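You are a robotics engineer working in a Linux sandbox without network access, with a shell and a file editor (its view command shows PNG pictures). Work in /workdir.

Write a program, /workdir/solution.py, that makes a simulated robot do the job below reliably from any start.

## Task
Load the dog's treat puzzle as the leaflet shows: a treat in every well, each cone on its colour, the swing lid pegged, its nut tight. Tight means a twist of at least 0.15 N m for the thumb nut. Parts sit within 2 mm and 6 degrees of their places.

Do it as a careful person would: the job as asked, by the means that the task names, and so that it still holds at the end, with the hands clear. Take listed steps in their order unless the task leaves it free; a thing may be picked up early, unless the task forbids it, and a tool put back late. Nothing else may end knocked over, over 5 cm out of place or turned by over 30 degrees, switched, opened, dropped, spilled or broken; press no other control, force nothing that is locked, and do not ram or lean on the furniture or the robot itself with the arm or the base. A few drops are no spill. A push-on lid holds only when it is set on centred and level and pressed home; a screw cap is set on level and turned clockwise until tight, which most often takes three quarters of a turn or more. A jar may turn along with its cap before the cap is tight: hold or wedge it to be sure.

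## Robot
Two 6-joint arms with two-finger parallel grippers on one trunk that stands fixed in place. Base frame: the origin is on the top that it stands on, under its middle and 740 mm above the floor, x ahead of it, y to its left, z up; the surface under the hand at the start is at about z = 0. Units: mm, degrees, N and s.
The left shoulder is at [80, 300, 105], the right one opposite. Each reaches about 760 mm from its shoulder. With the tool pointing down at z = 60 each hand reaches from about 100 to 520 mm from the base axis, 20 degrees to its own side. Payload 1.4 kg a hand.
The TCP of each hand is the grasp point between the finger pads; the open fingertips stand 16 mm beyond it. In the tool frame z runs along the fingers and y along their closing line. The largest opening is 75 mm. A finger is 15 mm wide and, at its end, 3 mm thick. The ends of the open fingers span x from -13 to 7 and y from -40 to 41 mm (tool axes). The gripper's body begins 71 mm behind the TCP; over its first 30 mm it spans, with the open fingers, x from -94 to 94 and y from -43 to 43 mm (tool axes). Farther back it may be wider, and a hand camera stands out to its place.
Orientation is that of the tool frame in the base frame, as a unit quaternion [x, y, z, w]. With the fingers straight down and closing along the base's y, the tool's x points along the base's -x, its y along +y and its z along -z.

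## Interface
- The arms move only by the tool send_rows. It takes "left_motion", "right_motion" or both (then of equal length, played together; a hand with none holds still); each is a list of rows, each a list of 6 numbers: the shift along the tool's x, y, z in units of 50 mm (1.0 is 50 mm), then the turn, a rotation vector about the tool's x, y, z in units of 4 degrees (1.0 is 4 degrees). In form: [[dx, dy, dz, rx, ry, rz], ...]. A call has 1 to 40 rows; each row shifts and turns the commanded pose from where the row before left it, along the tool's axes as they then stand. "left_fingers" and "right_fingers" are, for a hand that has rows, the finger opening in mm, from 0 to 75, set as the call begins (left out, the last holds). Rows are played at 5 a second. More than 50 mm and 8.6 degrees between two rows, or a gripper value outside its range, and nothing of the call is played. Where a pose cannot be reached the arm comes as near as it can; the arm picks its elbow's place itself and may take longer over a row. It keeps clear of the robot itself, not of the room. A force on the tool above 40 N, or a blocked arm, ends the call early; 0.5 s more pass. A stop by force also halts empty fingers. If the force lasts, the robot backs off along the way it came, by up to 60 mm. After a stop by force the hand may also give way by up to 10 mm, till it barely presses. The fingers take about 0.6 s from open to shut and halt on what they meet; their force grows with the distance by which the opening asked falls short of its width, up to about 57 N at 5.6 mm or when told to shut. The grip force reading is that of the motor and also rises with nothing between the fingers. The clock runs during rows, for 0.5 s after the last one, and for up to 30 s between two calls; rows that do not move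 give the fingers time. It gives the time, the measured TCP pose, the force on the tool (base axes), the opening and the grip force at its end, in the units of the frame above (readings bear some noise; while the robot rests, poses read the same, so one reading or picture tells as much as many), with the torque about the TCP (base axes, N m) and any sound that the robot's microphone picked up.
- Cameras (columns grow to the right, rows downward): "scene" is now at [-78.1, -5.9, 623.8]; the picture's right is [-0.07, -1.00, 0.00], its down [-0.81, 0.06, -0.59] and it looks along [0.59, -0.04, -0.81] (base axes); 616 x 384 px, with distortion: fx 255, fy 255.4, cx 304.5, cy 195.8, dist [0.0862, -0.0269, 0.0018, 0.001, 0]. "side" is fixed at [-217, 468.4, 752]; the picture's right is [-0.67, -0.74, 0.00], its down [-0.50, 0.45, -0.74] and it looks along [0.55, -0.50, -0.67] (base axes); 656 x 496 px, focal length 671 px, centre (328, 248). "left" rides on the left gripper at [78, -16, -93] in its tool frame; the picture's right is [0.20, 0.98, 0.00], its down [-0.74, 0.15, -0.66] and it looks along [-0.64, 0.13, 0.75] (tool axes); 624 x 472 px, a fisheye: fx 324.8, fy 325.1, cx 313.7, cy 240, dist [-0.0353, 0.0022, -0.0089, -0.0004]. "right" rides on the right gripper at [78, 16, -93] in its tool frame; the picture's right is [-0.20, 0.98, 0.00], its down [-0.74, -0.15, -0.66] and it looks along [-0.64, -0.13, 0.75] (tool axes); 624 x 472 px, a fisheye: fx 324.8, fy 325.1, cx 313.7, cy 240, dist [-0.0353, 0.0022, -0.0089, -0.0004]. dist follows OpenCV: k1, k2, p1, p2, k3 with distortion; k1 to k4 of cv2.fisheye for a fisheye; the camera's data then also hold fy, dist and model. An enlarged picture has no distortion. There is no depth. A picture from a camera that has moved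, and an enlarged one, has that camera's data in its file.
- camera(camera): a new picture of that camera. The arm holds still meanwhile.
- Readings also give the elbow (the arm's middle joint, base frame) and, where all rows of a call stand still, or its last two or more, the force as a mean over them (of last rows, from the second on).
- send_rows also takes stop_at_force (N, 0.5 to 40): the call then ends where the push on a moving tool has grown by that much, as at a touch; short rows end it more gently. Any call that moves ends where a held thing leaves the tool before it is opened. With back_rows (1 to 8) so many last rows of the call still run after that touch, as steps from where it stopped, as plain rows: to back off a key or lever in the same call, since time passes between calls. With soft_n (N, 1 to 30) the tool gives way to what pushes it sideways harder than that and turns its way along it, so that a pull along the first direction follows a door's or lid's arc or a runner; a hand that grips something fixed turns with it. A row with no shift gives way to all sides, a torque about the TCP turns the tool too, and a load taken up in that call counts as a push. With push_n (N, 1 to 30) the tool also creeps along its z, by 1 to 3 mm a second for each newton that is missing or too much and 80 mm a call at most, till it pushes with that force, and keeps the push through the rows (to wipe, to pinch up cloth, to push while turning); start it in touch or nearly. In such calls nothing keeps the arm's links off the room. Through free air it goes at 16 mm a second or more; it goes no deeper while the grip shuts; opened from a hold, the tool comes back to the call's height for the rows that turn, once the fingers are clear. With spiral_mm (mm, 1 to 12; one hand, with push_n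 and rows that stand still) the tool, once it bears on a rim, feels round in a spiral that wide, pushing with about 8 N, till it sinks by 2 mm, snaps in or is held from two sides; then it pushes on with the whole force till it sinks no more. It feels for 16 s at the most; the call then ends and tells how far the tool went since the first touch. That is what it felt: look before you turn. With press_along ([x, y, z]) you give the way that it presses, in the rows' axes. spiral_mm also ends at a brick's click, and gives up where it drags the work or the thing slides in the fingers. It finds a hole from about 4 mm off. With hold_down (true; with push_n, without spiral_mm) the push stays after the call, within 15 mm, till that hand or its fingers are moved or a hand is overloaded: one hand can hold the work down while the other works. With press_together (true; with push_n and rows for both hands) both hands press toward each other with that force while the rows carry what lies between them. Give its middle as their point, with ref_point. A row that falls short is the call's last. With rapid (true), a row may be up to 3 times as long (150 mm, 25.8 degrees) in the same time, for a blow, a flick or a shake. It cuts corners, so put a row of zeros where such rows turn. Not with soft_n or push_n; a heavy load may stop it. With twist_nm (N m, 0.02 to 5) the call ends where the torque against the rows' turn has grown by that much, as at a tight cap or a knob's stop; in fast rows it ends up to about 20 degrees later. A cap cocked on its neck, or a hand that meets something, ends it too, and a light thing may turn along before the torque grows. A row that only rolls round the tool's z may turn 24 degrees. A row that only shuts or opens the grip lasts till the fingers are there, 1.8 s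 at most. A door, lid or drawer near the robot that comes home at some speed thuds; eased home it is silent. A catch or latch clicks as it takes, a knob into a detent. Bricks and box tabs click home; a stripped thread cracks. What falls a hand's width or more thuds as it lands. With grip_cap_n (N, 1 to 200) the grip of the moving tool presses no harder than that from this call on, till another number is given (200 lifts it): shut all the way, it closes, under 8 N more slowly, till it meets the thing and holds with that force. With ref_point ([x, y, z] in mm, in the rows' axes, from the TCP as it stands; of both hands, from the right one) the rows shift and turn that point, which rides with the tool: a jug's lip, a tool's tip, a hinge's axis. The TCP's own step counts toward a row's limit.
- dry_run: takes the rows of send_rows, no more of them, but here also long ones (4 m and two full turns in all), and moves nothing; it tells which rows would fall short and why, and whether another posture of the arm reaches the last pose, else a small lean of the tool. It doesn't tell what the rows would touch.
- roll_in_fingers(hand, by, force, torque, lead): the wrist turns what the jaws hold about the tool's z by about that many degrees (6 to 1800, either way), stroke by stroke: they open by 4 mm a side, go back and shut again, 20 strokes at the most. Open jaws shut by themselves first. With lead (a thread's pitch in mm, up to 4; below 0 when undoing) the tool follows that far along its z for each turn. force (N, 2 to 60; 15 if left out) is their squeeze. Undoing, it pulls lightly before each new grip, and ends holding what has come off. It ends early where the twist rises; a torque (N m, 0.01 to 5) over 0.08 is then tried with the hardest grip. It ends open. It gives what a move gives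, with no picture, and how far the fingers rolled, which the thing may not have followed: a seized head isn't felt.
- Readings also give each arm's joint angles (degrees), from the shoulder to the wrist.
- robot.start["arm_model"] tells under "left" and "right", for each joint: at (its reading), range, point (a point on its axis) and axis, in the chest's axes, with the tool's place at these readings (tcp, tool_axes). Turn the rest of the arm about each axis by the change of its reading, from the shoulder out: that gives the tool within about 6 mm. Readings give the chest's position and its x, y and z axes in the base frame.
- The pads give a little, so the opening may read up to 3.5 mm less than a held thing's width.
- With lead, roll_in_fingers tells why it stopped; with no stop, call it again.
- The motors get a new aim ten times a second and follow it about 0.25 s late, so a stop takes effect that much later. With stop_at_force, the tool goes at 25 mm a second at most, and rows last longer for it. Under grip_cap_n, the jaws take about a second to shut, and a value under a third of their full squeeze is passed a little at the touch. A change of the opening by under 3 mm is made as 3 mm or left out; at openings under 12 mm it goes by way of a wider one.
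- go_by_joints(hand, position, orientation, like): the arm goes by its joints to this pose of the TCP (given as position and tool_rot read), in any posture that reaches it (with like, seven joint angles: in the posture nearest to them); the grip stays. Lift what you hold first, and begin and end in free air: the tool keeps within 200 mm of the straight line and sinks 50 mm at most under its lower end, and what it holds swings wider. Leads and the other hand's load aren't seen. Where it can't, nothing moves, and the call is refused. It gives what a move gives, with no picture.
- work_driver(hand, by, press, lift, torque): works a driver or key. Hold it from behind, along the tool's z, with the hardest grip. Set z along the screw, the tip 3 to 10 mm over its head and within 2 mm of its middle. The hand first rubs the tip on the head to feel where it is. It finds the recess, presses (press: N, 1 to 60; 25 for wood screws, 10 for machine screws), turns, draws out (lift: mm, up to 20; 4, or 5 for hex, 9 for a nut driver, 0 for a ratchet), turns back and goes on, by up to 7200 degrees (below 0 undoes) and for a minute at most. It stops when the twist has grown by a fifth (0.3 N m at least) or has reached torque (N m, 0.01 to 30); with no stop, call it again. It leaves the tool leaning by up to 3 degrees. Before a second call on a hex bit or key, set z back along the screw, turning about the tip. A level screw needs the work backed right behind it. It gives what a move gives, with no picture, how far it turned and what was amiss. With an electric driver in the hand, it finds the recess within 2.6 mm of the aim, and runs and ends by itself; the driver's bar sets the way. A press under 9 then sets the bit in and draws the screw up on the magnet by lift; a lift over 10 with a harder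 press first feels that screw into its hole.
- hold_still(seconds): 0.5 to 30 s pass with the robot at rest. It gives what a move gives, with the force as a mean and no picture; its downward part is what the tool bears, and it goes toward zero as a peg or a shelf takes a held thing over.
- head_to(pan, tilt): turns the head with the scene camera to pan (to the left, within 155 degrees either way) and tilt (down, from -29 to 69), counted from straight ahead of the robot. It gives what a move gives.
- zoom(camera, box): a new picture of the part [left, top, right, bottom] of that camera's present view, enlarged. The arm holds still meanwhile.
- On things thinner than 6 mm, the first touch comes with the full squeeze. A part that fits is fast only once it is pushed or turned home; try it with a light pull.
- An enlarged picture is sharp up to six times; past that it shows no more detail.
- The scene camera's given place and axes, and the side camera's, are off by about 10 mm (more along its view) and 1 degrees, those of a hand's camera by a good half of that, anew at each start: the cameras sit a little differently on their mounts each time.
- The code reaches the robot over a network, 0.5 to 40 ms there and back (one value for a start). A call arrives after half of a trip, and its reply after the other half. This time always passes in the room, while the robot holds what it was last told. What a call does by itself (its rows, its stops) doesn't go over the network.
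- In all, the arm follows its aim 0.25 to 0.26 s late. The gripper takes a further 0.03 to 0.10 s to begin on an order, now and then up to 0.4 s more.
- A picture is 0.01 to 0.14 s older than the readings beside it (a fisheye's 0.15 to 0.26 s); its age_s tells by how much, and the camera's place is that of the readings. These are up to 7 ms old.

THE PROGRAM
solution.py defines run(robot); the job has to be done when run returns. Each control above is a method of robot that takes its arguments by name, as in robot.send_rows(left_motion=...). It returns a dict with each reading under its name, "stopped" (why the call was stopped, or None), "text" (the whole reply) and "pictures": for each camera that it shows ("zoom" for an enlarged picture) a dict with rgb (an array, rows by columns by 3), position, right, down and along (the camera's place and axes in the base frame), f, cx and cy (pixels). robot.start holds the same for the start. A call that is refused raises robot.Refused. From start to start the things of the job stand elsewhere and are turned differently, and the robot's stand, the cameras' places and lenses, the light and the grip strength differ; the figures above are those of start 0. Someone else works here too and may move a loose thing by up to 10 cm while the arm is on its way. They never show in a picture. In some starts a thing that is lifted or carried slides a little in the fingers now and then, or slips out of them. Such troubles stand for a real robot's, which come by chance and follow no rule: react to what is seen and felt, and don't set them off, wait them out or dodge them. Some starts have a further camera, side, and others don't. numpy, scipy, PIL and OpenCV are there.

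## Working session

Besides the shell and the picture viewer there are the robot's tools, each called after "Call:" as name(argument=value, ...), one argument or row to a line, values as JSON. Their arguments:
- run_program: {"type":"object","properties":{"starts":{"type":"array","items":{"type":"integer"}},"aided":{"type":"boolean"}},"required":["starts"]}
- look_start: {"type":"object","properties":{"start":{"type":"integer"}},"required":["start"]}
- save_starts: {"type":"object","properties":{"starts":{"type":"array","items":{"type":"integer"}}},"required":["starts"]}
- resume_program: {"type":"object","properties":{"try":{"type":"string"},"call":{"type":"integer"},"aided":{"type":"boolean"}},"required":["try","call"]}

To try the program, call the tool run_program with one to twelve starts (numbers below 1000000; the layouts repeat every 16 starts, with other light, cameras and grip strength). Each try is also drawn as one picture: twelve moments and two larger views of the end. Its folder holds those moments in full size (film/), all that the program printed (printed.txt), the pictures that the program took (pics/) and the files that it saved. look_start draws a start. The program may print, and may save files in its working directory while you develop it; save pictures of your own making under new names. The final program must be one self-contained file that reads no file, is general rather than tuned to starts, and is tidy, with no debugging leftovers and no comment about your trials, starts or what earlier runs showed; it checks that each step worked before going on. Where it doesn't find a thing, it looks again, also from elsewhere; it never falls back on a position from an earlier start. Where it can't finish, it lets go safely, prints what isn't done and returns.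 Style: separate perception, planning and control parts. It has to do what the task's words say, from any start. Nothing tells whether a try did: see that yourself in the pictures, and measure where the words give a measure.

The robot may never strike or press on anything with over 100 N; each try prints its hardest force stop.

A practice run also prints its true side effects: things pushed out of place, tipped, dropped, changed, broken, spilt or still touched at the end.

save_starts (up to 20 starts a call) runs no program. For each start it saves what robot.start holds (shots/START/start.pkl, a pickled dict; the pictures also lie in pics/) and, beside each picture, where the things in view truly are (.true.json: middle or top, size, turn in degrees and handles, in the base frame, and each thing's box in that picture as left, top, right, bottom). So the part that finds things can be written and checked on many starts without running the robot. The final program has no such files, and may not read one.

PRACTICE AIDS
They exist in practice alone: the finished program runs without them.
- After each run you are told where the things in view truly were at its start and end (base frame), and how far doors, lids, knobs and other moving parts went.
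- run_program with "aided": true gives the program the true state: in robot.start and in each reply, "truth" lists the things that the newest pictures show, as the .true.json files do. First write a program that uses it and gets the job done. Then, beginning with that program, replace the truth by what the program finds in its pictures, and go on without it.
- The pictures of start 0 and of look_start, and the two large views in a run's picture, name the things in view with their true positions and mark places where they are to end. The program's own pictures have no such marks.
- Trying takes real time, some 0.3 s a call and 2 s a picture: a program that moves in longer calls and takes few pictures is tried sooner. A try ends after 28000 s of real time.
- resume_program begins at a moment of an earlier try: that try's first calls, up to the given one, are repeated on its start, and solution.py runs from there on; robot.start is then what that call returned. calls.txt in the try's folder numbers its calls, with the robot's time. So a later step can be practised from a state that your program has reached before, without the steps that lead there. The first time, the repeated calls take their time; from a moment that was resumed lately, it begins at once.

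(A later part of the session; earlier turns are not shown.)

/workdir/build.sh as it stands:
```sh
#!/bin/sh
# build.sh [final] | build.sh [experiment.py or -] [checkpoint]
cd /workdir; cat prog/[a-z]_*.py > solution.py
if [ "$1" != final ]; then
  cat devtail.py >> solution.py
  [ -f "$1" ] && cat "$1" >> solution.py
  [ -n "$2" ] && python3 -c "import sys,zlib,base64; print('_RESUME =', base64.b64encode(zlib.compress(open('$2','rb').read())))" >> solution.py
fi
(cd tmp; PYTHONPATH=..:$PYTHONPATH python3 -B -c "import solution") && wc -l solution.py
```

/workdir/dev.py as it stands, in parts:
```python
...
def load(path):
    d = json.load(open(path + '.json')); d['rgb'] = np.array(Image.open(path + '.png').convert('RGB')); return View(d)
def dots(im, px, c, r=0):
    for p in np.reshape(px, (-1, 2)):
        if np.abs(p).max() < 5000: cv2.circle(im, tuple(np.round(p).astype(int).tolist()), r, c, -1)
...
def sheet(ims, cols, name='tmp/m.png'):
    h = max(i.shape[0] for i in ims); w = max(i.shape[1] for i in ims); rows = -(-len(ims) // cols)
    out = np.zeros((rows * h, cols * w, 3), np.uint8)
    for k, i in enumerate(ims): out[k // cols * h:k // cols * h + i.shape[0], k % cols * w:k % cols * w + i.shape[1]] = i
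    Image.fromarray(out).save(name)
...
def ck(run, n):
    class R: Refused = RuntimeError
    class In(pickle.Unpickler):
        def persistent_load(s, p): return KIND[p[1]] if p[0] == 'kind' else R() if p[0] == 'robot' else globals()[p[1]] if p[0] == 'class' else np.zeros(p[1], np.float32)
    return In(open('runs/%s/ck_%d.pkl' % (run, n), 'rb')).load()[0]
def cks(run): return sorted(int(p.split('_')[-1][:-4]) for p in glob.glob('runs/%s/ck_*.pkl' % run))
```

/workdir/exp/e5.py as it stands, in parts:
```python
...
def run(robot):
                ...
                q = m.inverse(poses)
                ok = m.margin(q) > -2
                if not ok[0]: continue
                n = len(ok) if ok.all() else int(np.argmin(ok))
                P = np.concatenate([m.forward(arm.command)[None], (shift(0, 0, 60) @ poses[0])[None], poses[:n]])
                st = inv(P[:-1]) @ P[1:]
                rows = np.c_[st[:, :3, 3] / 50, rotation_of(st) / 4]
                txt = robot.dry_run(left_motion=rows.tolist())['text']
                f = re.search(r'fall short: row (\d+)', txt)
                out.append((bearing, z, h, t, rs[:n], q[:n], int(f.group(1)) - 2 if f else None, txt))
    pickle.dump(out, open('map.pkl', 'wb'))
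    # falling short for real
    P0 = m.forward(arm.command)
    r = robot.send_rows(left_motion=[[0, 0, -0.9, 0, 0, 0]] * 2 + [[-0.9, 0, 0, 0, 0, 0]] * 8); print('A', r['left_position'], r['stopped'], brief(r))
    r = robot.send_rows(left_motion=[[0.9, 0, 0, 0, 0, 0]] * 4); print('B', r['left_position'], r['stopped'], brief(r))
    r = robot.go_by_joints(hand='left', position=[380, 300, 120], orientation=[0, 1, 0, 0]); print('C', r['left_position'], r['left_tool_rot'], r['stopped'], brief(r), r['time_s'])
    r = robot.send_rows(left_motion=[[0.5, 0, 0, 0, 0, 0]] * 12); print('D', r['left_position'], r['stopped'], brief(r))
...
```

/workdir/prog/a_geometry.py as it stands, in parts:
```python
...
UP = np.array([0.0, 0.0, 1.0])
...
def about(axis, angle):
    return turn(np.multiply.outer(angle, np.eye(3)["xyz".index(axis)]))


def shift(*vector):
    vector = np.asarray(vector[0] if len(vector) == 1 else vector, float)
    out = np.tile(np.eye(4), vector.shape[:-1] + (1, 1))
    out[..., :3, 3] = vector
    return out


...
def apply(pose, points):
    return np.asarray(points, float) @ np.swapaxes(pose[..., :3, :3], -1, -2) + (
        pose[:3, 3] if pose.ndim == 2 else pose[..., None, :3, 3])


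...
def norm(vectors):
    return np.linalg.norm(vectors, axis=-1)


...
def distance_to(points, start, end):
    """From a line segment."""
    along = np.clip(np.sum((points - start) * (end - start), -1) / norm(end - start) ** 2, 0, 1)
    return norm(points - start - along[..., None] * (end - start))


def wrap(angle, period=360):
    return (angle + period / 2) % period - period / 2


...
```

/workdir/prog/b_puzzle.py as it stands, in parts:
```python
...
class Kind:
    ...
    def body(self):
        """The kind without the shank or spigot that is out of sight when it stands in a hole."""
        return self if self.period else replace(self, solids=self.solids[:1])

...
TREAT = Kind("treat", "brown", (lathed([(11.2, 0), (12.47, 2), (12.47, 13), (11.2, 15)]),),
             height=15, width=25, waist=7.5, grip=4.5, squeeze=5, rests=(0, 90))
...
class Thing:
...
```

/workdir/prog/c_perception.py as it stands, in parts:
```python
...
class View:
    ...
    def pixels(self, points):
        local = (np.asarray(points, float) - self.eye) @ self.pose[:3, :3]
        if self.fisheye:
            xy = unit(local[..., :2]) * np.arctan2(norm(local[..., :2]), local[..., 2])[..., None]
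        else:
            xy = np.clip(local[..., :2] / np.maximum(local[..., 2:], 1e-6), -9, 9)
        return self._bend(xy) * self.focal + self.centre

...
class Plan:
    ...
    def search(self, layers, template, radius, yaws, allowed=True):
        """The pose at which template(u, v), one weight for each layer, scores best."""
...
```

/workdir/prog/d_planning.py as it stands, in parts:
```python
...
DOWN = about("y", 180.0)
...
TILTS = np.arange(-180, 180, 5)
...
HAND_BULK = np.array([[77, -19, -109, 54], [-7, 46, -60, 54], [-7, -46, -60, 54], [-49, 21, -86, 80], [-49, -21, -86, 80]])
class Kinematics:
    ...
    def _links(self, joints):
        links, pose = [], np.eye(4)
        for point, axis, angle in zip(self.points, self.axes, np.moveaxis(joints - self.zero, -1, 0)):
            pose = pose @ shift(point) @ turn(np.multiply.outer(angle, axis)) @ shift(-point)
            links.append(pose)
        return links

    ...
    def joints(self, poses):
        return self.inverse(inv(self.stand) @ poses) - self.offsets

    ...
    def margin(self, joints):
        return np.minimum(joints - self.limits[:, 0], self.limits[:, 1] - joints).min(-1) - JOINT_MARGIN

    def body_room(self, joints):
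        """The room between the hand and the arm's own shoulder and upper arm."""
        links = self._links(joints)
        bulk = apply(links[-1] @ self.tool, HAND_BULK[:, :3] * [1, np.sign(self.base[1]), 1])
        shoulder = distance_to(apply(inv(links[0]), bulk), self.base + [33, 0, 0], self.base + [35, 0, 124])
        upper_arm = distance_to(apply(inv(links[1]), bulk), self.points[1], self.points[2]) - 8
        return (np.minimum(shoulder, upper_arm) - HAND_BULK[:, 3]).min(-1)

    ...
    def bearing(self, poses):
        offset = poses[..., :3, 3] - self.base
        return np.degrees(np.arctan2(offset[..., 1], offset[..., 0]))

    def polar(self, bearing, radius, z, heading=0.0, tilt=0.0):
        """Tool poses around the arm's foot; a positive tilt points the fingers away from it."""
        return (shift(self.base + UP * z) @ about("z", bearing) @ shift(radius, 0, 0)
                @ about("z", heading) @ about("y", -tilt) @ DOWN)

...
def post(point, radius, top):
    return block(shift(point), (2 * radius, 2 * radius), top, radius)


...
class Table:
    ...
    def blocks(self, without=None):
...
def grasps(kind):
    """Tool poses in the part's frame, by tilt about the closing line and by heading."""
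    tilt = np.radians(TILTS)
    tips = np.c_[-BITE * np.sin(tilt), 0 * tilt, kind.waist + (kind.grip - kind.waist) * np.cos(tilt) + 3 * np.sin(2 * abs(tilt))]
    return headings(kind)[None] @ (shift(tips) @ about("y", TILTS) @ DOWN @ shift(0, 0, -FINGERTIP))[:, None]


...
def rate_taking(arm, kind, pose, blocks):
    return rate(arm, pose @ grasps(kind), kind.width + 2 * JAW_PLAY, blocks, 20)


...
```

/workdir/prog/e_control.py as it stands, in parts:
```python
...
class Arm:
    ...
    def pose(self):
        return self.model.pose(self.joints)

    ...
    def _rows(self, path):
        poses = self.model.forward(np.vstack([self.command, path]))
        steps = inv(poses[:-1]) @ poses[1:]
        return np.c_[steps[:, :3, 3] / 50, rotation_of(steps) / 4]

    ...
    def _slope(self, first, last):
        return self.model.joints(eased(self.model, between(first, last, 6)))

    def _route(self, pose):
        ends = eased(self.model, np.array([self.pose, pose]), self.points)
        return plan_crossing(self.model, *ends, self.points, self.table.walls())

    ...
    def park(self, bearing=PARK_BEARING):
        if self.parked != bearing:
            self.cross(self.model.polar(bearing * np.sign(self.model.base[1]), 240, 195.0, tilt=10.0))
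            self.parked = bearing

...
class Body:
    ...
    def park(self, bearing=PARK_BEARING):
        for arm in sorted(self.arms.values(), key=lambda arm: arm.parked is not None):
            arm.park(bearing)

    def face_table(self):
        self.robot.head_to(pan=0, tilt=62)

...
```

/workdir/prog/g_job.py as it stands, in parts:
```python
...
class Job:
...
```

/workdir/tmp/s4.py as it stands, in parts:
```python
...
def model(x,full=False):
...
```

View /workdir/tmp/m.png

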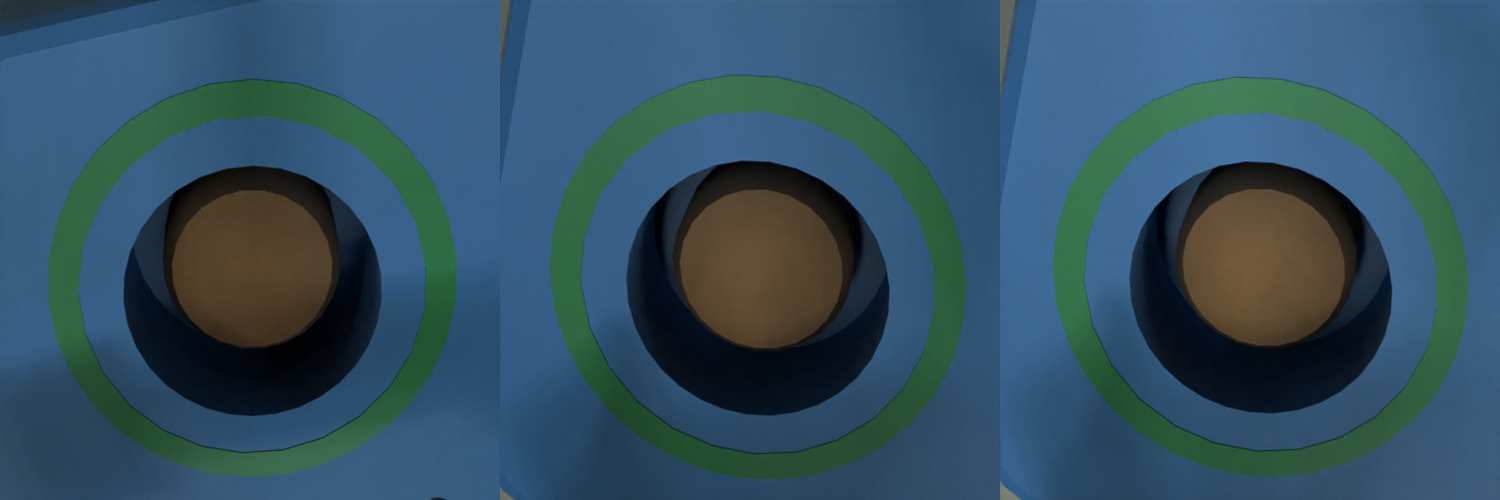

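```bash
cd /workdir && export PYTHONPATH=.:$PYTHONPATH; grep -m2 dry_run runs/032_start40/trace.txt | cut -c1-400; cat > tmp/t34.py <<'E'
exec(open('dev.py').read())
r='032_start40'; job=ck(r,cks(r)[4]); m=job.body.models['left']; T=job.table
print(m.limits.T, m.points, m.tool[:3,3], m.zero)
for xy in [(8.7,225.7),(126,350)]:
    th=Thing(TREAT,shift(*xy,0)); tools=th.pose@grasps(TREAT); cost=rate_taking(m,TREAT,th.pose,T.blocks(T.loose[-1] if xy[0]>50 else [t for t in T.loose if t.kind is TREAT][0]))
    J=m.joints(tools); mg=np.minimum(m.margin(J),m.margin(m.joints(shift(0,0,20)@tools))); b=m.bearing(th.pose)
    print(xy,'bearing',b,'r',norm(th.pose[:2,3]-m.base[:2]))
    for i,t in enumerate(TILTS):
        if abs(t)>75 or abs(t)<20: continue
        br=m.body_room(J[i]); az=wrap(np.degrees(np.arctan2(-tools[i,:,1,2],-tools[i,:,0,2]))-b); o=np.argsort(az)
        print('%4d'%t,' '.join('%d:%.0f%s'%(round(az[k]),br[k],'*' if np.isfinite(cost[i,k]) else '') for k in o if mg[i,k]>0))
E
python3 tmp/t34.py
```

```text
[210 326s] dry_run | left hand would fall short: row 24, 25, 26 (row 24: the arm would meet the robot's body; short by 5.0 mm and 2.0 degrees; no clear posture reaches the last pose from here)
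[211 326s] dry_run | left hand would fall short: row 22, 23, 24 (row 22: the arm would meet the robot's body; short by 5.0 mm and 2.0 degrees; no clear posture reaches the last pose from here)
[[-148.  -88.   20.  -88.    2. -118.]
 [ 173.  118.  175.   88.  178.  118.]] [[ 59.9  299.9   64.  ]
 [ 79.9  299.92 104.9 ]
 [193.8  299.92 343.1 ]
 [445.91 299.86 351.5 ]
 [485.44 299.89 277.45]
 [445.91 299.9  242.17]] [401.88 299.93 111.17] [ 0.   25.56 76.3  78.14 90.    0.  ]
(8.7, 225.7) bearing -124.60672178236507 r 90.15031891235881
 -75 
 -70 
 -65 
 -60 
 -55 
 -50 
 -45 
 -40 
 -35 -160:-33 170:-32
 -30 -175:-33 -160:-32 -145:-31 -130:-34 -115:-41 140:-27 155:-25 170:-28
 -25 -175:-25 -160:-27 -145:-29 -130:-33 -115:-43 -100:-52 110:-42 125:-31 140:-27 155:-24 170:-24
 -20 -175:-25 -160:-20 -145:-24 -130:-33 -115:-45 -100:-50 -85:-48 95:-50 110:-43 125:-31 140:-24 155:-19 170:-31
  20 -70:-25 -55:-17 -40:-26 -25:-31 -10:-27 5:-18 20:-6 35:6 50:-2 65:-15 80:-28 95:-34 110:-36 125:-55
  25 -70:-21 -55:-17 -40:-23 -25:-24 -10:-20 5:-12 20:-2 35:9 50:3 65:-10 80:-24 95:-33 110:-32 125:-51 140:-67
  30 -55:-17 -40:-19 -25:-18 -10:-13 5:-6 20:2 35:11 50:9 65:-5 80:-20 95:-31 110:-30 125:-48 140:-65
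  35 -55:-15 -40:-15 -25:-12 -10:-7 5:-1 20:7* 35:14* 50:14* 65:-1 80:-15 95:-28 110:-31 125:-44 140:-63
  40 -145:-73 -55:-13 -40:-11 -25:-7 -10:-2 5:4* 20:10* 35:17 50:18* 65:4* 80:-11 95:-26 110:-32 125:-41 140:-61 155:-67
  45 -145:-74 -130:-57 -55:-10 -40:-6 -25:-2 -10:3 5:9 20:14 35:19 50:23 65:8 80:-8 95:-23 110:-32 125:-39 140:-59 155:-69
  50 -160:-64 -145:-74 -130:-54 -55:-7 -40:-2 50:25 65:12 80:-4 95:-20 110:-32 125:-36 140:-57 155:-70 170:-60
  55 -175:-53 -160:-66 -145:-73 -130:-52 -55:-4 65:15 80:-1 95:-17 110:-31 125:-35 140:-56 155:-70 170:-62
  60 -175:-53 -160:-67 -145:-72 -130:-51 -55:-1 65:19 80:2 95:-15 110:-30 125:-34 140:-55 155:-70 170:-63
  65 -175:-54 -160:-68 -145:-71 -130:-50 80:5 95:-13 110:-29 125:-34 140:-54 155:-70 170:-64
  70 -175:-54 -160:-68 -145:-70 -130:-50 80:7 95:-11 110:-27 125:-35 140:-54 155:-70 170:-64
  75 -175:-53 -160:-66 -145:-69 -130:-50 95:-9 110:-26 125:-35 140:-53 155:-68 170:-62
(126, 350) bearing 37.160035356295765 r 82.94106341252203
 -75 
 -70 
 -65 
 -60 
 -55 
 -50 
 -45 
 -40 
 -35 -157:-32 143:-29 158:-28
 -30 -172:-31 -157:-30 -142:-32 -127:-36 113:-35 128:-30 143:-27 158:-27 173:-31
 -25 -172:-25 -157:-27 -142:-30 -127:-36 -112:-49 98:-49 113:-37 128:-29 143:-26 158:-24 173:-24
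 -20 -172:-17 -157:-21 -142:-27 -127:-38 -112:-51 -97:-45 83:-44 98:-51 113:-38 128:-27 143:-21 158:-28 173:-29
  20 -127:-60 -112:-40 -97:-43 -82:-32 -67:-17 -52:-23 -37:-30 -22:-29 -7:-22 8:-10 23:3 38:4 53:-10 68:-23 83:-34 98:-32 113:-47 128:-65
  25 -127:-57 -112:-36 -97:-41 -82:-28 -67:-14 -52:-22 -37:-25 -22:-22 -7:-15 8:-5 23:6 38:9 53:-4 68:-19 83:-31 98:-33 113:-43 128:-62
  30 -142:-74 -127:-54 -112:-37 -97:-39 -82:-24 -67:-15 -52:-19 -37:-19 -22:-15 -7:-8 8:0 23:9 38:14 53:1 68:-14 83:-27 98:-33 113:-39 128:-59
  35 -142:-72 -127:-51 -112:-40 -97:-36 -82:-20 -67:-15 -52:-16 -37:-14 -22:-9 -7:-3 8:5* 23:13* 38:19* 53:6* 68:-9 83:-24 98:-33 113:-36 128:-56
  40 -157:-68 -142:-69 -127:-48 -112:-41 -97:-33 -82:-16 -67:-13 -52:-12 -37:-9 -22:-3 -7:3 8:9* 23:16* 38:23* 53:10* 68:-5 83:-20 98:-32 113:-32 128:-53
  45 -157:-70 -142:-67 -127:-45 -112:-42 -97:-30 -82:-13 -67:-11 -52:-8 -37:-4 -22:2 -7:7 8:13 23:19 38:24 53:14 68:-1 83:-17 98:-30 113:-32 128:-50
  50 -157:-73 -142:-65 -127:-43 -112:-42 -97:-27 -82:-13 -67:-9 -52:-4 -37:1 38:26 53:18 68:3 83:-13 98:-28 113:-33 128:-48
  55 -172:-59 -157:-75 -142:-64 -127:-42 -112:-42 -97:-25 -82:-12 -67:-6 -52:-1 53:22 68:6 83:-10 98:-26 113:-34 128:-46 173:-58
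  60 -172:-60 -157:-76 -142:-63 -127:-41 -112:-41 -97:-22 -82:-10 -67:-3 68:9 83:-7 98:-24 113:-35 128:-44 173:-59
  65 -172:-61 -157:-76 -142:-62 -127:-40 -112:-39 -97:-20 -82:-8 68:12 83:-5 98:-22 113:-35 128:-43 173:-60
  70 -172:-61 -157:-76 -142:-62 -127:-42 -112:-38 -97:-18 -82:-5 83:-3 98:-20 113:-34 128:-43 173:-60
  75 -172:-60 -157:-73 -142:-62 -127:-43 -112:-37 -97:-17 -82:-2 83:-1 98:-19 113:-34 128:-43 173:-60
```

View /workdir/runs/032_start47/film.png

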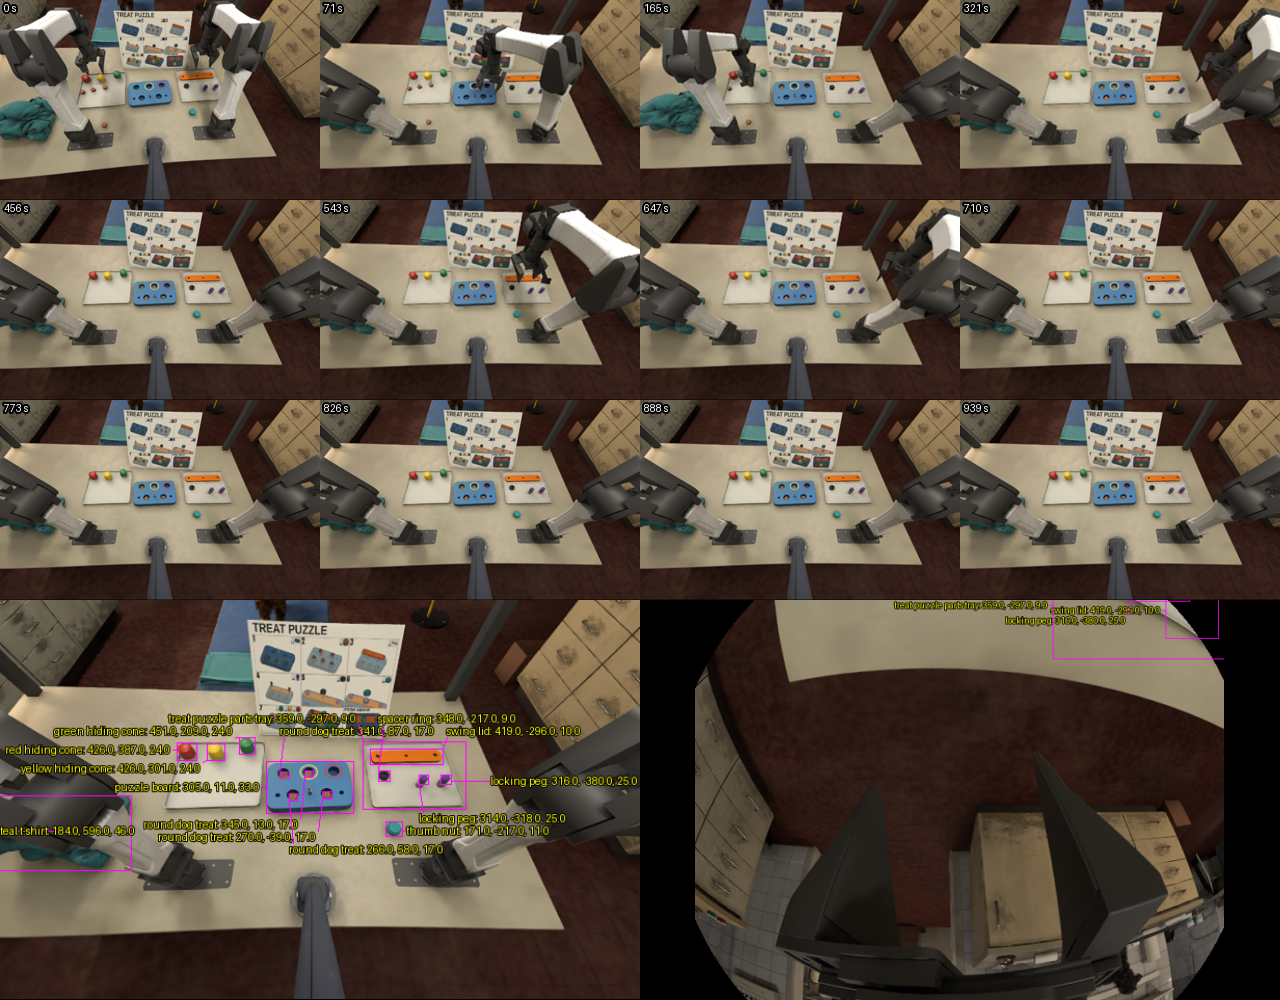

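```bash
cd /workdir && export PYTHONPATH=.:$PYTHONPATH; cat > exp/e17.py <<'E'

def _run(robot):
    import re
    job = Job(robot); job.table.leaflet = shift(900, 0, 0); job.body.park(); rng = np.random.default_rng(1); out = []
    raw = robot._r
    for side, arm in job.body.arms.items():
        s = np.sign(arm.model.base[1]); m = arm.model; n = 0
        while n < (330 if side == 'left' else 120):
            r = rng.choice([rng.uniform(60, 160), rng.uniform(160, 330), rng.uniform(330, 560)])
            az = rng.uniform(-180, 180); tilt = rng.uniform(0, 60)
            p = shift(m.base + [r, 0, rng.choice([20, 20, 60, 110])]) @ about('z', az) @ about('y', tilt) @ about('z', rng.choice([0, 180, rng.uniform(-180, 180)])) @ DOWN
            q = m.joints(p)
            if m.margin(q) < 0 or m.body_room(q) < 5: continue
            back = n % 3 == 2
            sweep = np.linspace(-146, -84, 32) if back else np.linspace(-55, -110, 32)
            way = np.tile(q, (32, 1)); way[:, 0] = s * sweep
            if back:
                via = np.array([0, -60, 25, 0, 90, 0.]); a = via.copy(); a[0] = arm.joints[0]; b = via.copy(); b[0] = way[0, 0]
                mid = arm.model.joints(m.polar(0, 168, 125.)); a = mid.copy(); a[0] = arm.joints[0]; b = mid.copy(); b[0] = way[0, 0]
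                lead = np.vstack([np.linspace(a, b, 6), np.linspace(b, way[0], 4)[1:3]])
            else:
                lead = np.linspace(arm.joints, way[0], 10)[1:9]
            path = np.vstack([lead, way])
            try: t = raw.dry_run(**{side + '_motion': arm._rows(path).tolist()})['text']
            except robot.Refused as e: t = 'REFUSED %s' % e
            out.append((side, path, t)); n += 1
    _pk.dump(out, open('dry.pkl', 'wb'))
E
./build.sh exp/e17.py
```

```text
1979 solution.py
```

Call:
run_program(
  starts=[40],
  aided=true,
)

```text
start 40: the program ran to its end; ended at 16 s after 452 calls; force stops 0; side effects: none; picture: runs/033_start40/film.png
truly, at the start (base frame, mm): puzzle board middle [239.0, -91.0, 33.0], turned -162.0 degrees; round dog treat middle [291.0, 235.0, 12.0], turned 11.0 degrees; round dog treat middle [78.0, 159.0, 8.0], turned 65.0 degrees; round dog treat middle [9.0, 224.0, 8.0], turned -172.0 degrees; round dog treat middle [433.0, 192.0, 8.0], turned -158.0 degrees; round dog treat middle [288.0, 195.0, 12.0], turned -90.0 degrees; red hiding cone middle [385.0, 306.0, 24.0], turned 71.0 degrees; yellow hiding cone middle [355.0, 199.0, 24.0], turned -158.0 degrees; green hiding cone middle [246.0, 148.0, 24.0], turned 90.0 degrees; swing lid middle [360.0, -355.0, 10.0], turned -90.0 degrees; spacer ring middle [290.0, -275.0, 9.0], turned -90.0 degrees; locking peg middle [255.0, -375.0, 25.0], turned -90.0 degrees; locking peg middle [255.0, -437.0, 25.0], turned -90.0 degrees; thumb nut middle [200.0, -334.0, 15.0], turned 99.0 degrees; treat puzzle parts tray middle [300.0, 235.0, 6.0], turned -90.0 degrees; treat puzzle parts tray middle [300.0, -355.0, 9.0], turned -90.0 degrees
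truly, at the end (base frame, mm): puzzle board middle [239.0, -91.0, 33.0], turned -162.0 degrees; round dog treat middle [291.0, 235.0, 12.0], turned 11.0 degrees; round dog treat middle [78.0, 159.0, 8.0], turned 65.0 degrees; round dog treat middle [9.0, 224.0, 8.0], turned -172.0 degrees; round dog treat middle [433.0, 192.0, 8.0], turned -158.0 degrees; round dog treat middle [288.0, 195.0, 12.0], turned -90.0 degrees; red hiding cone middle [385.0, 306.0, 24.0], turned 71.0 degrees; yellow hiding cone middle [355.0, 199.0, 24.0], turned -158.0 degrees; green hiding cone middle [246.0, 148.0, 24.0], turned 90.0 degrees; swing lid middle [360.0, -355.0, 10.0], turned -90.0 degrees; spacer ring middle [290.0, -275.0, 9.0], turned -90.0 degrees; locking peg middle [255.0, -375.0, 25.0], turned -90.0 degrees; locking peg middle [255.0, -437.0, 25.0], turned -90.0 degrees; thumb nut middle [200.0, -334.0, 15.0], turned 99.0 degrees; teal t-shirt middle [134.0, 546.0, 46.0], its own corners (two of the hem, then the upper outer ends) [[91.0, 448.0, 2.0], [110.0, 480.0, 1.0], [174.0, 450.0, 30.0], [159.0, 450.0, 4.0]], the middle of its top edge [155.0, 605.0, 79.0], 13% lying open; treat puzzle parts tray middle [300.0, -355.0, 9.0], turned -90.0 degrees
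```

```bash
cd /workdir; export PYTHONPATH=.:$PYTHONPATH; cat > tmp/t35.py <<'E'
exec(open('dev.py').read())
import re, collections
D=pickle.load(open('runs/033_start40/dry.pkl','rb'))
print(collections.Counter(re.sub(r'[-\d.]+(, [-\d.]+)*','N',t)[:170] for _,_,t in D).most_common(12))
r='032_start40'; job=ck(r,cks(r)[4])
first=[]
for side,path,t in D:
    m=re.search(r'fall short: row (\d+)',t); first.append(int(m.group(1)) if m else 99)
print(np.bincount(np.minimum(first,41)))
E
python3 tmp/t35.py
```

```text
[('every row is in reach', 303), ("right hand would fall short: row N (row N: the arm would meet the robot's body; short by N mm and N degrees; no clear posture reaches the last pose from here)", 44), ("right hand would fall short: row N (row N: the arm would meet the robot's body; short by N mm and N degrees; no clear posture reaches the last pose from here; it does wit", 41), ("left hand would fall short: row N (row N: the arm would meet the robot's body; short by N mm and N degrees; no clear posture reaches the last pose from here; it does with", 20), ("right hand would fall short: row N (row N: the arm would meet the robot's body; short by N mm and N degrees; another posture of the arm reaches the last pose)", 19), ("left hand would fall short: row N (row N: the arm would meet the robot's body; short by N mm and N degrees; another posture of the arm reaches the last pose)", 12), ("left hand would fall short: row N (row N: the arm would meet the robot's body; short by N mm and N degrees; no clear posture reaches the last pose from here)", 7), ('right hand would fall short: row N (row N: the arm would meet the other arm; short by N mm and N degrees; no clear posture reaches the last pose from here; it does with t', 3), ('right hand would fall short: row N (row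 N: the arm would meet the other arm; short by N mm and N degrees; no clear posture reaches the last pose from here)', 1)]
[  0   0   0   0   0   0   0   0   6  11   2   1   2   0   2   5   2   4   9   6   7   6  14   9  10   6   4   9   6   2   2   8   2   5   2   1   2   0   2   0   0 303]
```

```bash
cd /workdir && export PYTHONPATH=.:$PYTHONPATH; cat >> tmp/t35.py <<'E'
def pts(m,q):
    L=m._links(q); P=m.points
    wrist=np.r_[P[5,:2],P[4,2]]
    return np.stack([apply(L[1],P[2][None]),apply(L[2],P[3][None]),apply(L[3],P[4][None]),apply(L[3],wrist[None]),(L[-1]@m.tool)[...,None,:3,3]],-2)[...,0,:,:]
for k,((side,path,t),f) in enumerate(zip(D,first)):
    if k<24 or 330<=k<345:
        m=job.body.models[side]; q=path[min(f,40)-1]; p=pts(m,q)
        print(side,k%3==2,f,q.round(),p[[1,3,4]].round().astype(int).tolist())
E
python3 tmp/t35.py | tail -39
```

```text
left False 99 [-110.    6.  127.   65.   84.  -53.] [[-31, 551, 242], [-23, 529, 172], [-11, 448, 20]]
left False 99 [-110.  -26.  141.   74.   55.   75.] [[8, 442, 293], [12, 431, 220], [144, 449, 110]]
left True 99 [-84.  49.  49.  56.  59.  43.] [[109, 766, 305], [112, 799, 239], [225, 815, 110]]
left False 99 [-110.   20.  105.   51.   81.  -60.] [[-58, 624, 265], [-60, 630, 191], [-70, 619, 20]]
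left False 99 [-110.  -10.  138.   59.  115.  105.] [[-10, 491, 263], [-7, 483, 189], [-33, 466, 20]]
left True 99 [-84.  40.  82.  79.  95. -13.] [[105, 727, 226], [102, 700, 158], [67, 603, 20]]
left False 99 [-110.  -40.  154.   37.   86.   96.] [[26, 392, 264], [14, 426, 200], [38, 524, 60]]
left False 99 [-110.  -15.  121.   56.   92.    6.] [[-9, 490, 352], [-17, 512, 282], [-22, 521, 110]]
left True 99 [-84.  19.  96.  66. 106.  94.] [[97, 651, 306], [97, 650, 232], [94, 650, 60]]
left False 99 [-110.    3.  106.   76.   92.  -23.] [[-37, 567, 346], [-35, 561, 272], [-39, 503, 110]]
left False 99 [-110.  -42.  150.   46.  118.   43.] [[27, 389, 284], [16, 420, 218], [-47, 444, 60]]
left True 99 [-84.  28. 121.  73. 109. -20.] [[94, 620, 161], [88, 570, 106], [5, 447, 20]]
left False 99 [-110.   28.  113.   75.   83.   10.] [[-58, 623, 185], [-43, 582, 126], [29, 467, 20]]
left False 15 [-66. -32. 151.  48.  91.  56.] [[111, 412, 261], [117, 426, 188], [152, 424, 20]]
left True 99 [-84.  28.  95.  60.  88.  44.] [[100, 679, 258], [99, 677, 184], [132, 636, 20]]
left False 8 [-57.   9. 134.  72. 117.  52.] [[198, 514, 207], [175, 478, 146], [74, 405, 28]]
left False 99 [-110.   43.   73.   64.   73.   89.] [[-93, 721, 241], [-93, 720, 167], [-8, 749, 20]]
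left True 99 [-84.  20. 115.  71. 102.  29.] [[94, 625, 220], [91, 593, 153], [67, 487, 20]]
left False 99 [-110.   16.  110.   49.   87.  -32.] [[-52, 607, 264], [-54, 613, 190], [-60, 587, 20]]
left False 99 [-110.   42.   71.   62.   84.  -44.] [[-92, 718, 265], [-95, 725, 191], [-103, 707, 20]]
left True 15 [-134.    4.  131.   72.   67.   38.] [[-116, 482, 238], [-93, 458, 172], [38, 452, 60]]
left False 99 [-110.   -5.  135.   51.   80.    8.] [[-17, 510, 255], [-16, 508, 181], [35, 474, 20]]
left False 99 [-110.  -22.  128.   77.   99.  -74.] [[0, 464, 340], [2, 460, 266], [-56, 418, 110]]
left True 99 [-84.  34. 119.  79.  87.   2.] [[95, 631, 136], [89, 574, 89], [82, 417, 20]]
right False 9 [ 55.  -9. 144.  60.  81.  31.] [[172, -141, 237], [161, -156, 166], [77, -191, 20]]
right False 26 [ 85.  60.  38.  76. 114.  76.] [[102, 197, 263], [103, 205, 190], [132, 209, 20]]
right True 21 [122.  -1. 132.  50.  94. -82.] [[-67, -97, 257], [-67, -98, 183], [-15, -75, 20]]
right False 38 [106.  21.  87.  35.  97.   9.] [[-44, 52, 329], [-57, 94, 269], [-63, 159, 110]]
right False 24 [ 82.   0. 107.  74.  98.  94.] [[100, -29, 355], [100, -30, 281], [80, -26, 110]]
right True 99 [ 84. -11. 143.  54.  78.  65.] [[80, -110, 246], [79, -117, 172], [4, -142, 20]]
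right False 15 [ 66.  17. 129.  22.  49. 106.] [[177, -41, 185], [183, -29, 113], [66, 58, 20]]
right False 22 [ 78.  -3. 132.  35.  77. -38.] [[109, -70, 262], [113, -50, 191], [105, -34, 20]]
right True 19 [126.  29.  95.  64.  57.  76.] [[-166, 11, 247], [-160, 2, 173], [-246, -94, 60]]
right False 17 [ 69. -31. 150.  56. 115.  79.] [[105, -181, 263], [107, -175, 189], [139, -182, 20]]
right False 31 [ 94.  48.  71.  75. 135. -71.] [[27, 160, 214], [29, 142, 142], [178, 119, 60]]
right True 20 [124.  -3. 121.  62. 111.  95.] [[-81, -91, 305], [-80, -92, 231], [-66, -80, 60]]
right False 27 [87. 37. 78. 58. 97. 46.] [[83, 126, 265], [83, 135, 191], [72, 126, 20]]
right False 25 [  83.   -4.  123.   66.   67. -100.] [[88, -58, 304], [87, -63, 230], [61, -65, 60]]
right True 22 [120.  35. 118.  80.  85.   4.] [[-108, -9, 129], [-79, -60, 85], [-14, -205, 20]]
```

```bash
cd /workdir && export PYTHONPATH=.:$PYTHONPATH; cat > tmp/t36.py <<'E'
exec(open('dev.py').read())
import re
D=[d for d in pickle.load(open('runs/033_start40/dry.pkl','rb')) if d[0]=='right' and 'other arm' not in d[2]]
r='032_start40'; job=ck(r,cks(r)[4]); m=job.body.models['right']
def pts(q):
    L=m._links(q); P=m.points; wrist=np.r_[P[5,:2],P[4,2]]; T=L[-1]@m.tool
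    a,b,c,d,e=apply(L[1],P[2][None]),apply(L[2],P[3][None]),apply(L[3],P[4][None]),apply(L[3],wrist[None]),apply(T,[[0,0,-90.]])
    return a[...,0,:],b[...,0,:],d[...,0,:],T
def feats(q):
    a,b,d,T=pts(q); f=np.array([1,1,0]); O=np.zeros(3)
    seg=lambda p,r: distance_to(O,p*f,r*f)
    H=apply(T,HAND_BULK[:,:3]*[1,-1,1])
    return np.c_[seg(a,b),seg(b,d),seg(d,apply(T,[[0,0,-80.]])[:,0]),norm(T[:,:2,3]),norm(H[...,:2])]
OK=[];BAD=[]
for side,path,t in D:
    mm=re.search(r'fall short: row (\d+)',t); f=int(mm.group(1)) if mm else 41
    if f>10:
        OK.append(path[8:f-1])
        if f<41: BAD.append(path[f-2:f])
F=feats(np.vstack(OK)); print('min ok',F.min(0), np.percentile(F,1,axis=0))
for b in BAD[:45]:
    g=feats(b); a,bb,d,T=pts(b); print(b[1].round().astype(int), g[0].round().astype(int), (g[1]-F.min(0)).min().round(), (g[1]-F.min(0)).argmin(), 'z',bb[1,2].round(),d[1,2].round())
E
python3 tmp/t36.py
```

```text
min ok [ 0.82 39.35 35.04  3.63 12.68 56.36 46.11 72.19 51.8 ] [48.   64.07 66.65 75.93 38.68 86.01 65.89 91.48 80.37]
[122  -1 132  50  94 -82] [126 126  85  81  80  67 125 116 136] 2.0 5 z 257.0 183.0
[106  21  87  35  97   9] [ 18  64 107 169  68 135 159 154 164] 27.0 0 z 329.0 269.0
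[ 82   0 107  74  98  94] [112 112  81  92  14 104 100 131 130] 0.0 4 z 355.0 281.0
[ 66  17 129  22  49 106] [186 190 122  96 120  85 156 139 165] 20.0 5 z 185.0 113.0
[ 78  -3 132  35  77 -38] [136 131 131 118 204 163 104 126  93] 33.0 8 z 262.0 191.0
[126  29  95  64  57  76] [138 170 170 274 286 219 267 187 214] 104.0 7 z 247.0 173.0
[ 69 -31 150  56 115  79] [212 209 207 233 143 252 190 252 226] 131.0 4 z 263.0 189.0
[ 94  48  71  75 135 -71] [ 48 149 149 223 190 227 156 183 145] 38.0 0 z 214.0 142.0
[124  -3 121  62 111  95] [131 131 131 112 218 147 122 108  93] 30.0 7 z 305.0 231.0
[87 37 78 58 97 46] [ 85 158 138 152  81 141 168 180 190] 67.0 4 z 265.0 191.0
[  83   -4  123   66   67 -100] [112 112 114  94 200  87 140  72 104] -6.0 7 z 304.0 230.0
[120  35 118  80  85   4] [108 108 109 209 187 141 199 118 151] 40.0 7 z 129.0 85.0
[ 87  29  93  36 100  23] [ 85 126 142 174  58 171 155 188 182] 38.0 4 z 259.0 190.0
[ 98  -8 131  37 126  57] [ 87  63  63  99  69 117  46 102  72] -9.0 6 z 284.0 215.0
[126  11  98  77  96 -44] [138 144  98  91  88  78 137 129 150] 11.0 5 z 342.0 268.0
[ 78  -7 125  65 103 102] [137 137 115 133  32 142 127 165 160] 13.0 4 z 306.0 232.0
[ 78  -8 139  55  84  46] [147 147 145 148 154 192 100 170 129] 52.0 6 z 253.0 179.0
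[124  22 111 -10  87  -2] [128 141 177 273 178 212 259 223 244] 91.0 1 z 228.0 187.0
[ 78  39  74  34  62 -54] [129 203 236 279 251 306 217 274 234] 120.0 0 z 272.0 210.0
[87 27 86 66 87 26] [ 85 128  86  85  13 115  89 139 130] -7.0 4 z 300.0 226.0
[124  28 104   2  86  -4] [128 156 192 270 173 218 261 236 255] 106.0 1 z 218.0 167.0
[ 83  14 113  53  90 -24] [103 107 107 121 162 160  80 127  85] 24.0 8 z 260.0 186.0
[ 94  21  85  80  99 -55] [ 48  75  75 110 147 136  69  98  57] -3.0 8 z 339.0 265.0
[116 -16 126  57  67  35] [130 119 119 195 248 160 195 122 141] 44.0 7 z 330.0 258.0
[ 78  -6 135  31  73 -40] [141 133 133 107 203 154 103 118  89] 30.0 8 z 259.0 189.0
[ 82  18 100  69  88  14] [112 124  98  96  90 144  57 137 104] 1.0 6 z 292.0 219.0
[120   7 121  51 111  86] [108 108 108  91 203 113 117  77  79] -4.0 7 z 265.0 191.0
[ 87 -15 144  22  97  16] [143 117 113 101 153 151  64 124  83] 14.0 6 z 252.0 187.0
[89 17 90 46 84 18] [ 76  92 101 130  18 133 112 150 140] -2.0 4 z 341.0 275.0
[128  19  88  78  81  60] [147 169 169 216 271 174 238 157 192] 74.0 7 z 339.0 265.0
[ 85   4 125  11 115  26] [ 97  94  97 174  54 165 125 159 141] 32.0 4 z 263.0 207.0
[ 96  15 114  20  85  -9] [ 39  41  63 101  43 113  64 111  91] -8.0 1 z 249.0 186.0
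[128  50  59  41 141  39] [147 253 271 281 278 230 318 264 304] 137.0 0 z 250.0 186.0
[ 89   2 105  71  91 104] [77 77 35 37 50 56 68 84 88] -9.0 2 z 351.0 277.0
[ 98   0 130  58 118 -73] [ 67  67  77 177 197 132 169  91 115] 12.0 7 z 257.0 184.0
[126  24  99  55  84 -73] [138 166 136 144  56 166 135 188 176] 34.0 4 z 264.0 190.0
[ 82  20 107  54  86  90] [112 126  85  81  78  69 124 117 137] 3.0 5 z 257.0 183.0
[ 99 -20 145  37 103  36] [141 119 119 107 185 154  86 119  82] 28.0 8 z 261.0 191.0
[128  65  37  67 143  76] [147 284 284 277 324 235 326 259 300] 137.0 0 z 227.0 154.0
[94 45 66 69 90  4] [ 48 162 120 121  42 148 121 174 164] 24.0 4 z 260.0 186.0
[118  29 127  79  79 -47] [ 98  98 109 224 164 148 206 144 174] 49.0 1 z 139.0 96.0
[ 89  20  99  29 106  25] [ 76  95 122 181  55 165 154 176 171] 36.0 4 z 285.0 221.0
[80 25 84 79 68 69] [121 152  84  61  67  69 116 120 136] 3.0 5 z 319.0 245.0
[128  57  45  78  85  95] [147 269 270 309 372 269 334 255 288] 137.0 0 z 256.0 182.0
[ 69 -26 148  57 117  87] [204 203 203 233 129 244 194 249 228] 115.0 4 z 262.0 188.0
```

```bash
cd /workdir && export PYTHONPATH=.:$PYTHONPATH; cat > tmp/t37.py <<'E'
exec(open('dev.py').read())
ims=[]
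for n in ('side','scene'):
    v=load('start0/pics/000_'+n); im=np.uint8(v.image).copy()
    for x,c in((0,(255,0,0)),(-100,(0,255,0))):
        dots(im,v.pixels([[x,0,z] for z in range(0,601,50)]),c,2)
    ims.append(im)
sheet(ims,2)
E
python3 tmp/t37.py
```

```text
(no output)
```

View /workdir/tmp/m.png

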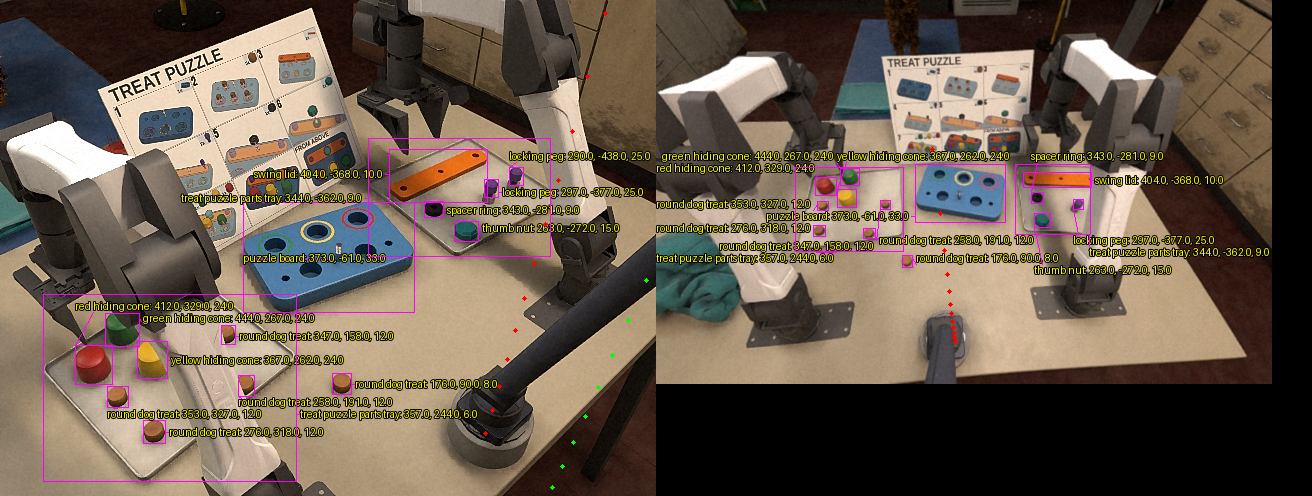

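```bash
cd /workdir && export PYTHONPATH=.:$PYTHONPATH; cat > tmp/t38.py <<'E'
exec(open('dev.py').read())
import re
from scipy.optimize import least_squares
D=[d for d in pickle.load(open('runs/033_start40/dry.pkl','rb')) if d[0]=='right' and 'other arm' not in d[2]]
r='032_start40'; job=ck(r,cks(r)[4]); m=job.body.models['right']
def cloud(q):
    L=m._links(q); P=m.points; wrist=np.r_[P[5,:2],P[4,2]]; T=L[-1]@m.tool
    fore=apply(L[2],np.linspace(P[2],P[3],9)); kn=apply(L[3],np.array([P[4],wrist])); 
    hand=apply(T,np.vstack([HAND_BULK[:,:3]*[1,-1,1],[[0,0,-130],[0,0,-30],[0,0,10]]]))
    return np.concatenate([fore,kn,hand],1)
G=np.array([0]*8+[1,2,3,4,5,5,6,6,7,8,9])
OK=[];BAD=[]
for side,path,t in D:
    mm=re.search(r'fall short: row (\d+)',t); f=int(mm.group(1)) if mm else 41
    if f>10:
        OK.append(path[max(8,f-5):f-1] if f<41 else path[8:])
        if f<41: BAD.append(path[f-1])
A,B=cloud(np.vstack(OK)),cloud(np.array(BAD))
def room(x,C):
    rad=x[:10][G]; a=np.array([x[10],0,100]); b=np.array([x[11],0,500])
    return np.stack([distance_to(C,a,b)-rad, distance_to(C,0*UP,UP*x[12])-rad-x[13], distance_to(C,np.array([60+x[14],300,0]),np.array([60+x[14],300+x[15],124]))-rad-x[16]],1)
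def res(x):
    return np.r_[np.minimum(room(x,A).min((1,2)),0),np.maximum(room(x,B).min((1,2)),0),(x-x0)*.05]
best=None
for xb in(-100,-170,-240):
    x0=np.array([55,60,60,60,45,45,60,60,40,25,-5,xb,80,20,0,20,20.]); s=least_squares(res,x0,loss='soft_l1',f_scale=2)
    if best is None or s.cost<best.cost: best=s
x=best.x; print(x.round(), best.cost)
ra,rb=room(x,A),room(x,B); print(np.sort(ra.min((1,2)))[:12].round()); print(np.sort(rb.min((1,2)))[-14:].round())
import collections
print(collections.Counter((int(i//19),int(G[i%19])) for i in rb.reshape(len(rb),-1).argmin(1)))
E
python3 tmp/t38.py
```

```text
[  66.   48.   62.   56.   36.   41.   71.   60.   27.   26.    9. -188.   11.   52.  -12.   -7.   52.] 1669.372558330849
[-22. -21. -18. -16. -15. -13. -13. -11.  -8.  -8.  -7.  -7.]
[14. 15. 15. 16. 19. 25. 26. 27. 32. 59. 74. 82. 84. 98.]
Counter({(0, 0): 16, (0, 6): 15, (1, 5): 12, (0, 4): 10, (1, 9): 9, (1, 6): 8, (0, 2): 8, (1, 4): 6, (2, 6): 3, (2, 2): 2, (0, 5): 2, (0, 1): 2, (0, 9): 2, (1, 2): 2, (0, 7): 1, (2, 9): 1, (0, 8): 1})
```

```bash
cd /workdir && export PYTHONPATH=.:$PYTHONPATH; cat > exp/e18.py <<'E'

def _run(robot):
    job = Job(robot); T = job.table; T.leaflet = shift(900, 0, 0); job.body.face_table(); job.body.park(); out = []
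    raw = robot._r
    T.walls = lambda: [post([0, 0, 0], 28, 200)]
    tools = shift(9, 224, 0) @ grasps(TREAT)
    for side, arm in job.body.arms.items():
        m = arm.model; J = m.joints(tools)
        for i, k in np.ndindex(J.shape[:2]):
            if abs(TILTS[i]) > 65 or m.margin(J[i, k]) < -5 or m.body_room(J[i, k]) < -12: continue
            if side == 'right' and (TILTS[i] % 10 or k % 2): continue
            route = arm._route(tools[i, k])
            way = np.vstack([route[::-1 - len(route) // 30][::-1], arm._slope(m.pose(route[-1]), tools[i, k])[:-1], J[i, k]])
            try: t = raw.dry_run(**{side + '_motion': arm._rows(way).tolist()})['text']
            except robot.Refused as e: t = 'REFUSED %s' % e
            out.append((side, i, k, way, t))
    _pk.dump(out, open('dry.pkl', 'wb'))
E
./build.sh exp/e18.py
```

```text
1969 solution.py
```

Call:
run_program(
  starts=[40],
  aided=true,
)

```text
start 40: the program ran to its end; ended at 13 s after 143 calls; force stops 0; side effects: none; picture: runs/034_start40/film.png
truly, at the start (base frame, mm): puzzle board middle [239.0, -91.0, 33.0], turned -162.0 degrees; round dog treat middle [291.0, 235.0, 12.0], turned 11.0 degrees; round dog treat middle [78.0, 159.0, 8.0], turned 65.0 degrees; round dog treat middle [9.0, 224.0, 8.0], turned -172.0 degrees; round dog treat middle [433.0, 192.0, 8.0], turned -158.0 degrees; round dog treat middle [288.0, 195.0, 12.0], turned -90.0 degrees; red hiding cone middle [385.0, 306.0, 24.0], turned 71.0 degrees; yellow hiding cone middle [355.0, 199.0, 24.0], turned -158.0 degrees; green hiding cone middle [246.0, 148.0, 24.0], turned 90.0 degrees; swing lid middle [360.0, -355.0, 10.0], turned -90.0 degrees; spacer ring middle [290.0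, -275.0, 9.0], turned -90.0 degrees; locking peg middle [255.0, -375.0, 25.0], turned -90.0 degrees; locking peg middle [255.0, -437.0, 25.0], turned -90.0 degrees; thumb nut middle [200.0, -334.0, 15.0], turned 99.0 degrees; treat puzzle parts tray middle [300.0, 235.0, 6.0], turned -90.0 degrees; treat puzzle parts tray middle [300.0, -355.0, 9.0], turned -90.0 degrees
truly, at the end (base frame, mm): puzzle board middle [239.0, -91.0, 33.0], turned -162.0 degrees; round dog treat middle [291.0, 235.0, 12.0], turned 11.0 degrees; round dog treat middle [78.0, 159.0, 8.0], turned 65.0 degrees; round dog treat middle [9.0, 224.0, 8.0], turned -172.0 degrees; round dog treat middle [433.0, 192.0, 8.0], turned -158.0 degrees; round dog treat middle [288.0, 195.0, 12.0], turned -90.0 degrees; red hiding cone middle [385.0, 306.0, 24.0], turned 71.0 degrees; yellow hiding cone middle [355.0, 199.0, 24.0], turned -158.0 degrees; green hiding cone middle [246.0, 148.0, 24.0], turned 90.0 degrees; swing lid middle [360.0, -355.0, 10.0], turned -90.0 degrees; spacer ring middle [290.0, -275.0, 9.0], turned -90.0 degrees; locking peg middle [255.0, -375.0, 25.0], turned -90.0 degrees; locking peg middle [255.0, -437.0, 25.0], turned -90.0 degrees; thumb nut middle [200.0, -334.0, 15.0], turned 99.0 degrees; teal t-shirt middle [134.0, 546.0, 46.0], its own corners (two of the hem, then the upper outer ends) [[91.0, 448.0, 2.0], [110.0, 480.0, 1.0], [174.0, 450.0, 30.0], [159.0, 450.0, 4.0]], the middle of its top edge [155.0, 605.0, 79.0], 13% lying open; treat puzzle parts tray middle [300.0, -355.0, 9.0], turned -90.0 degrees
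```

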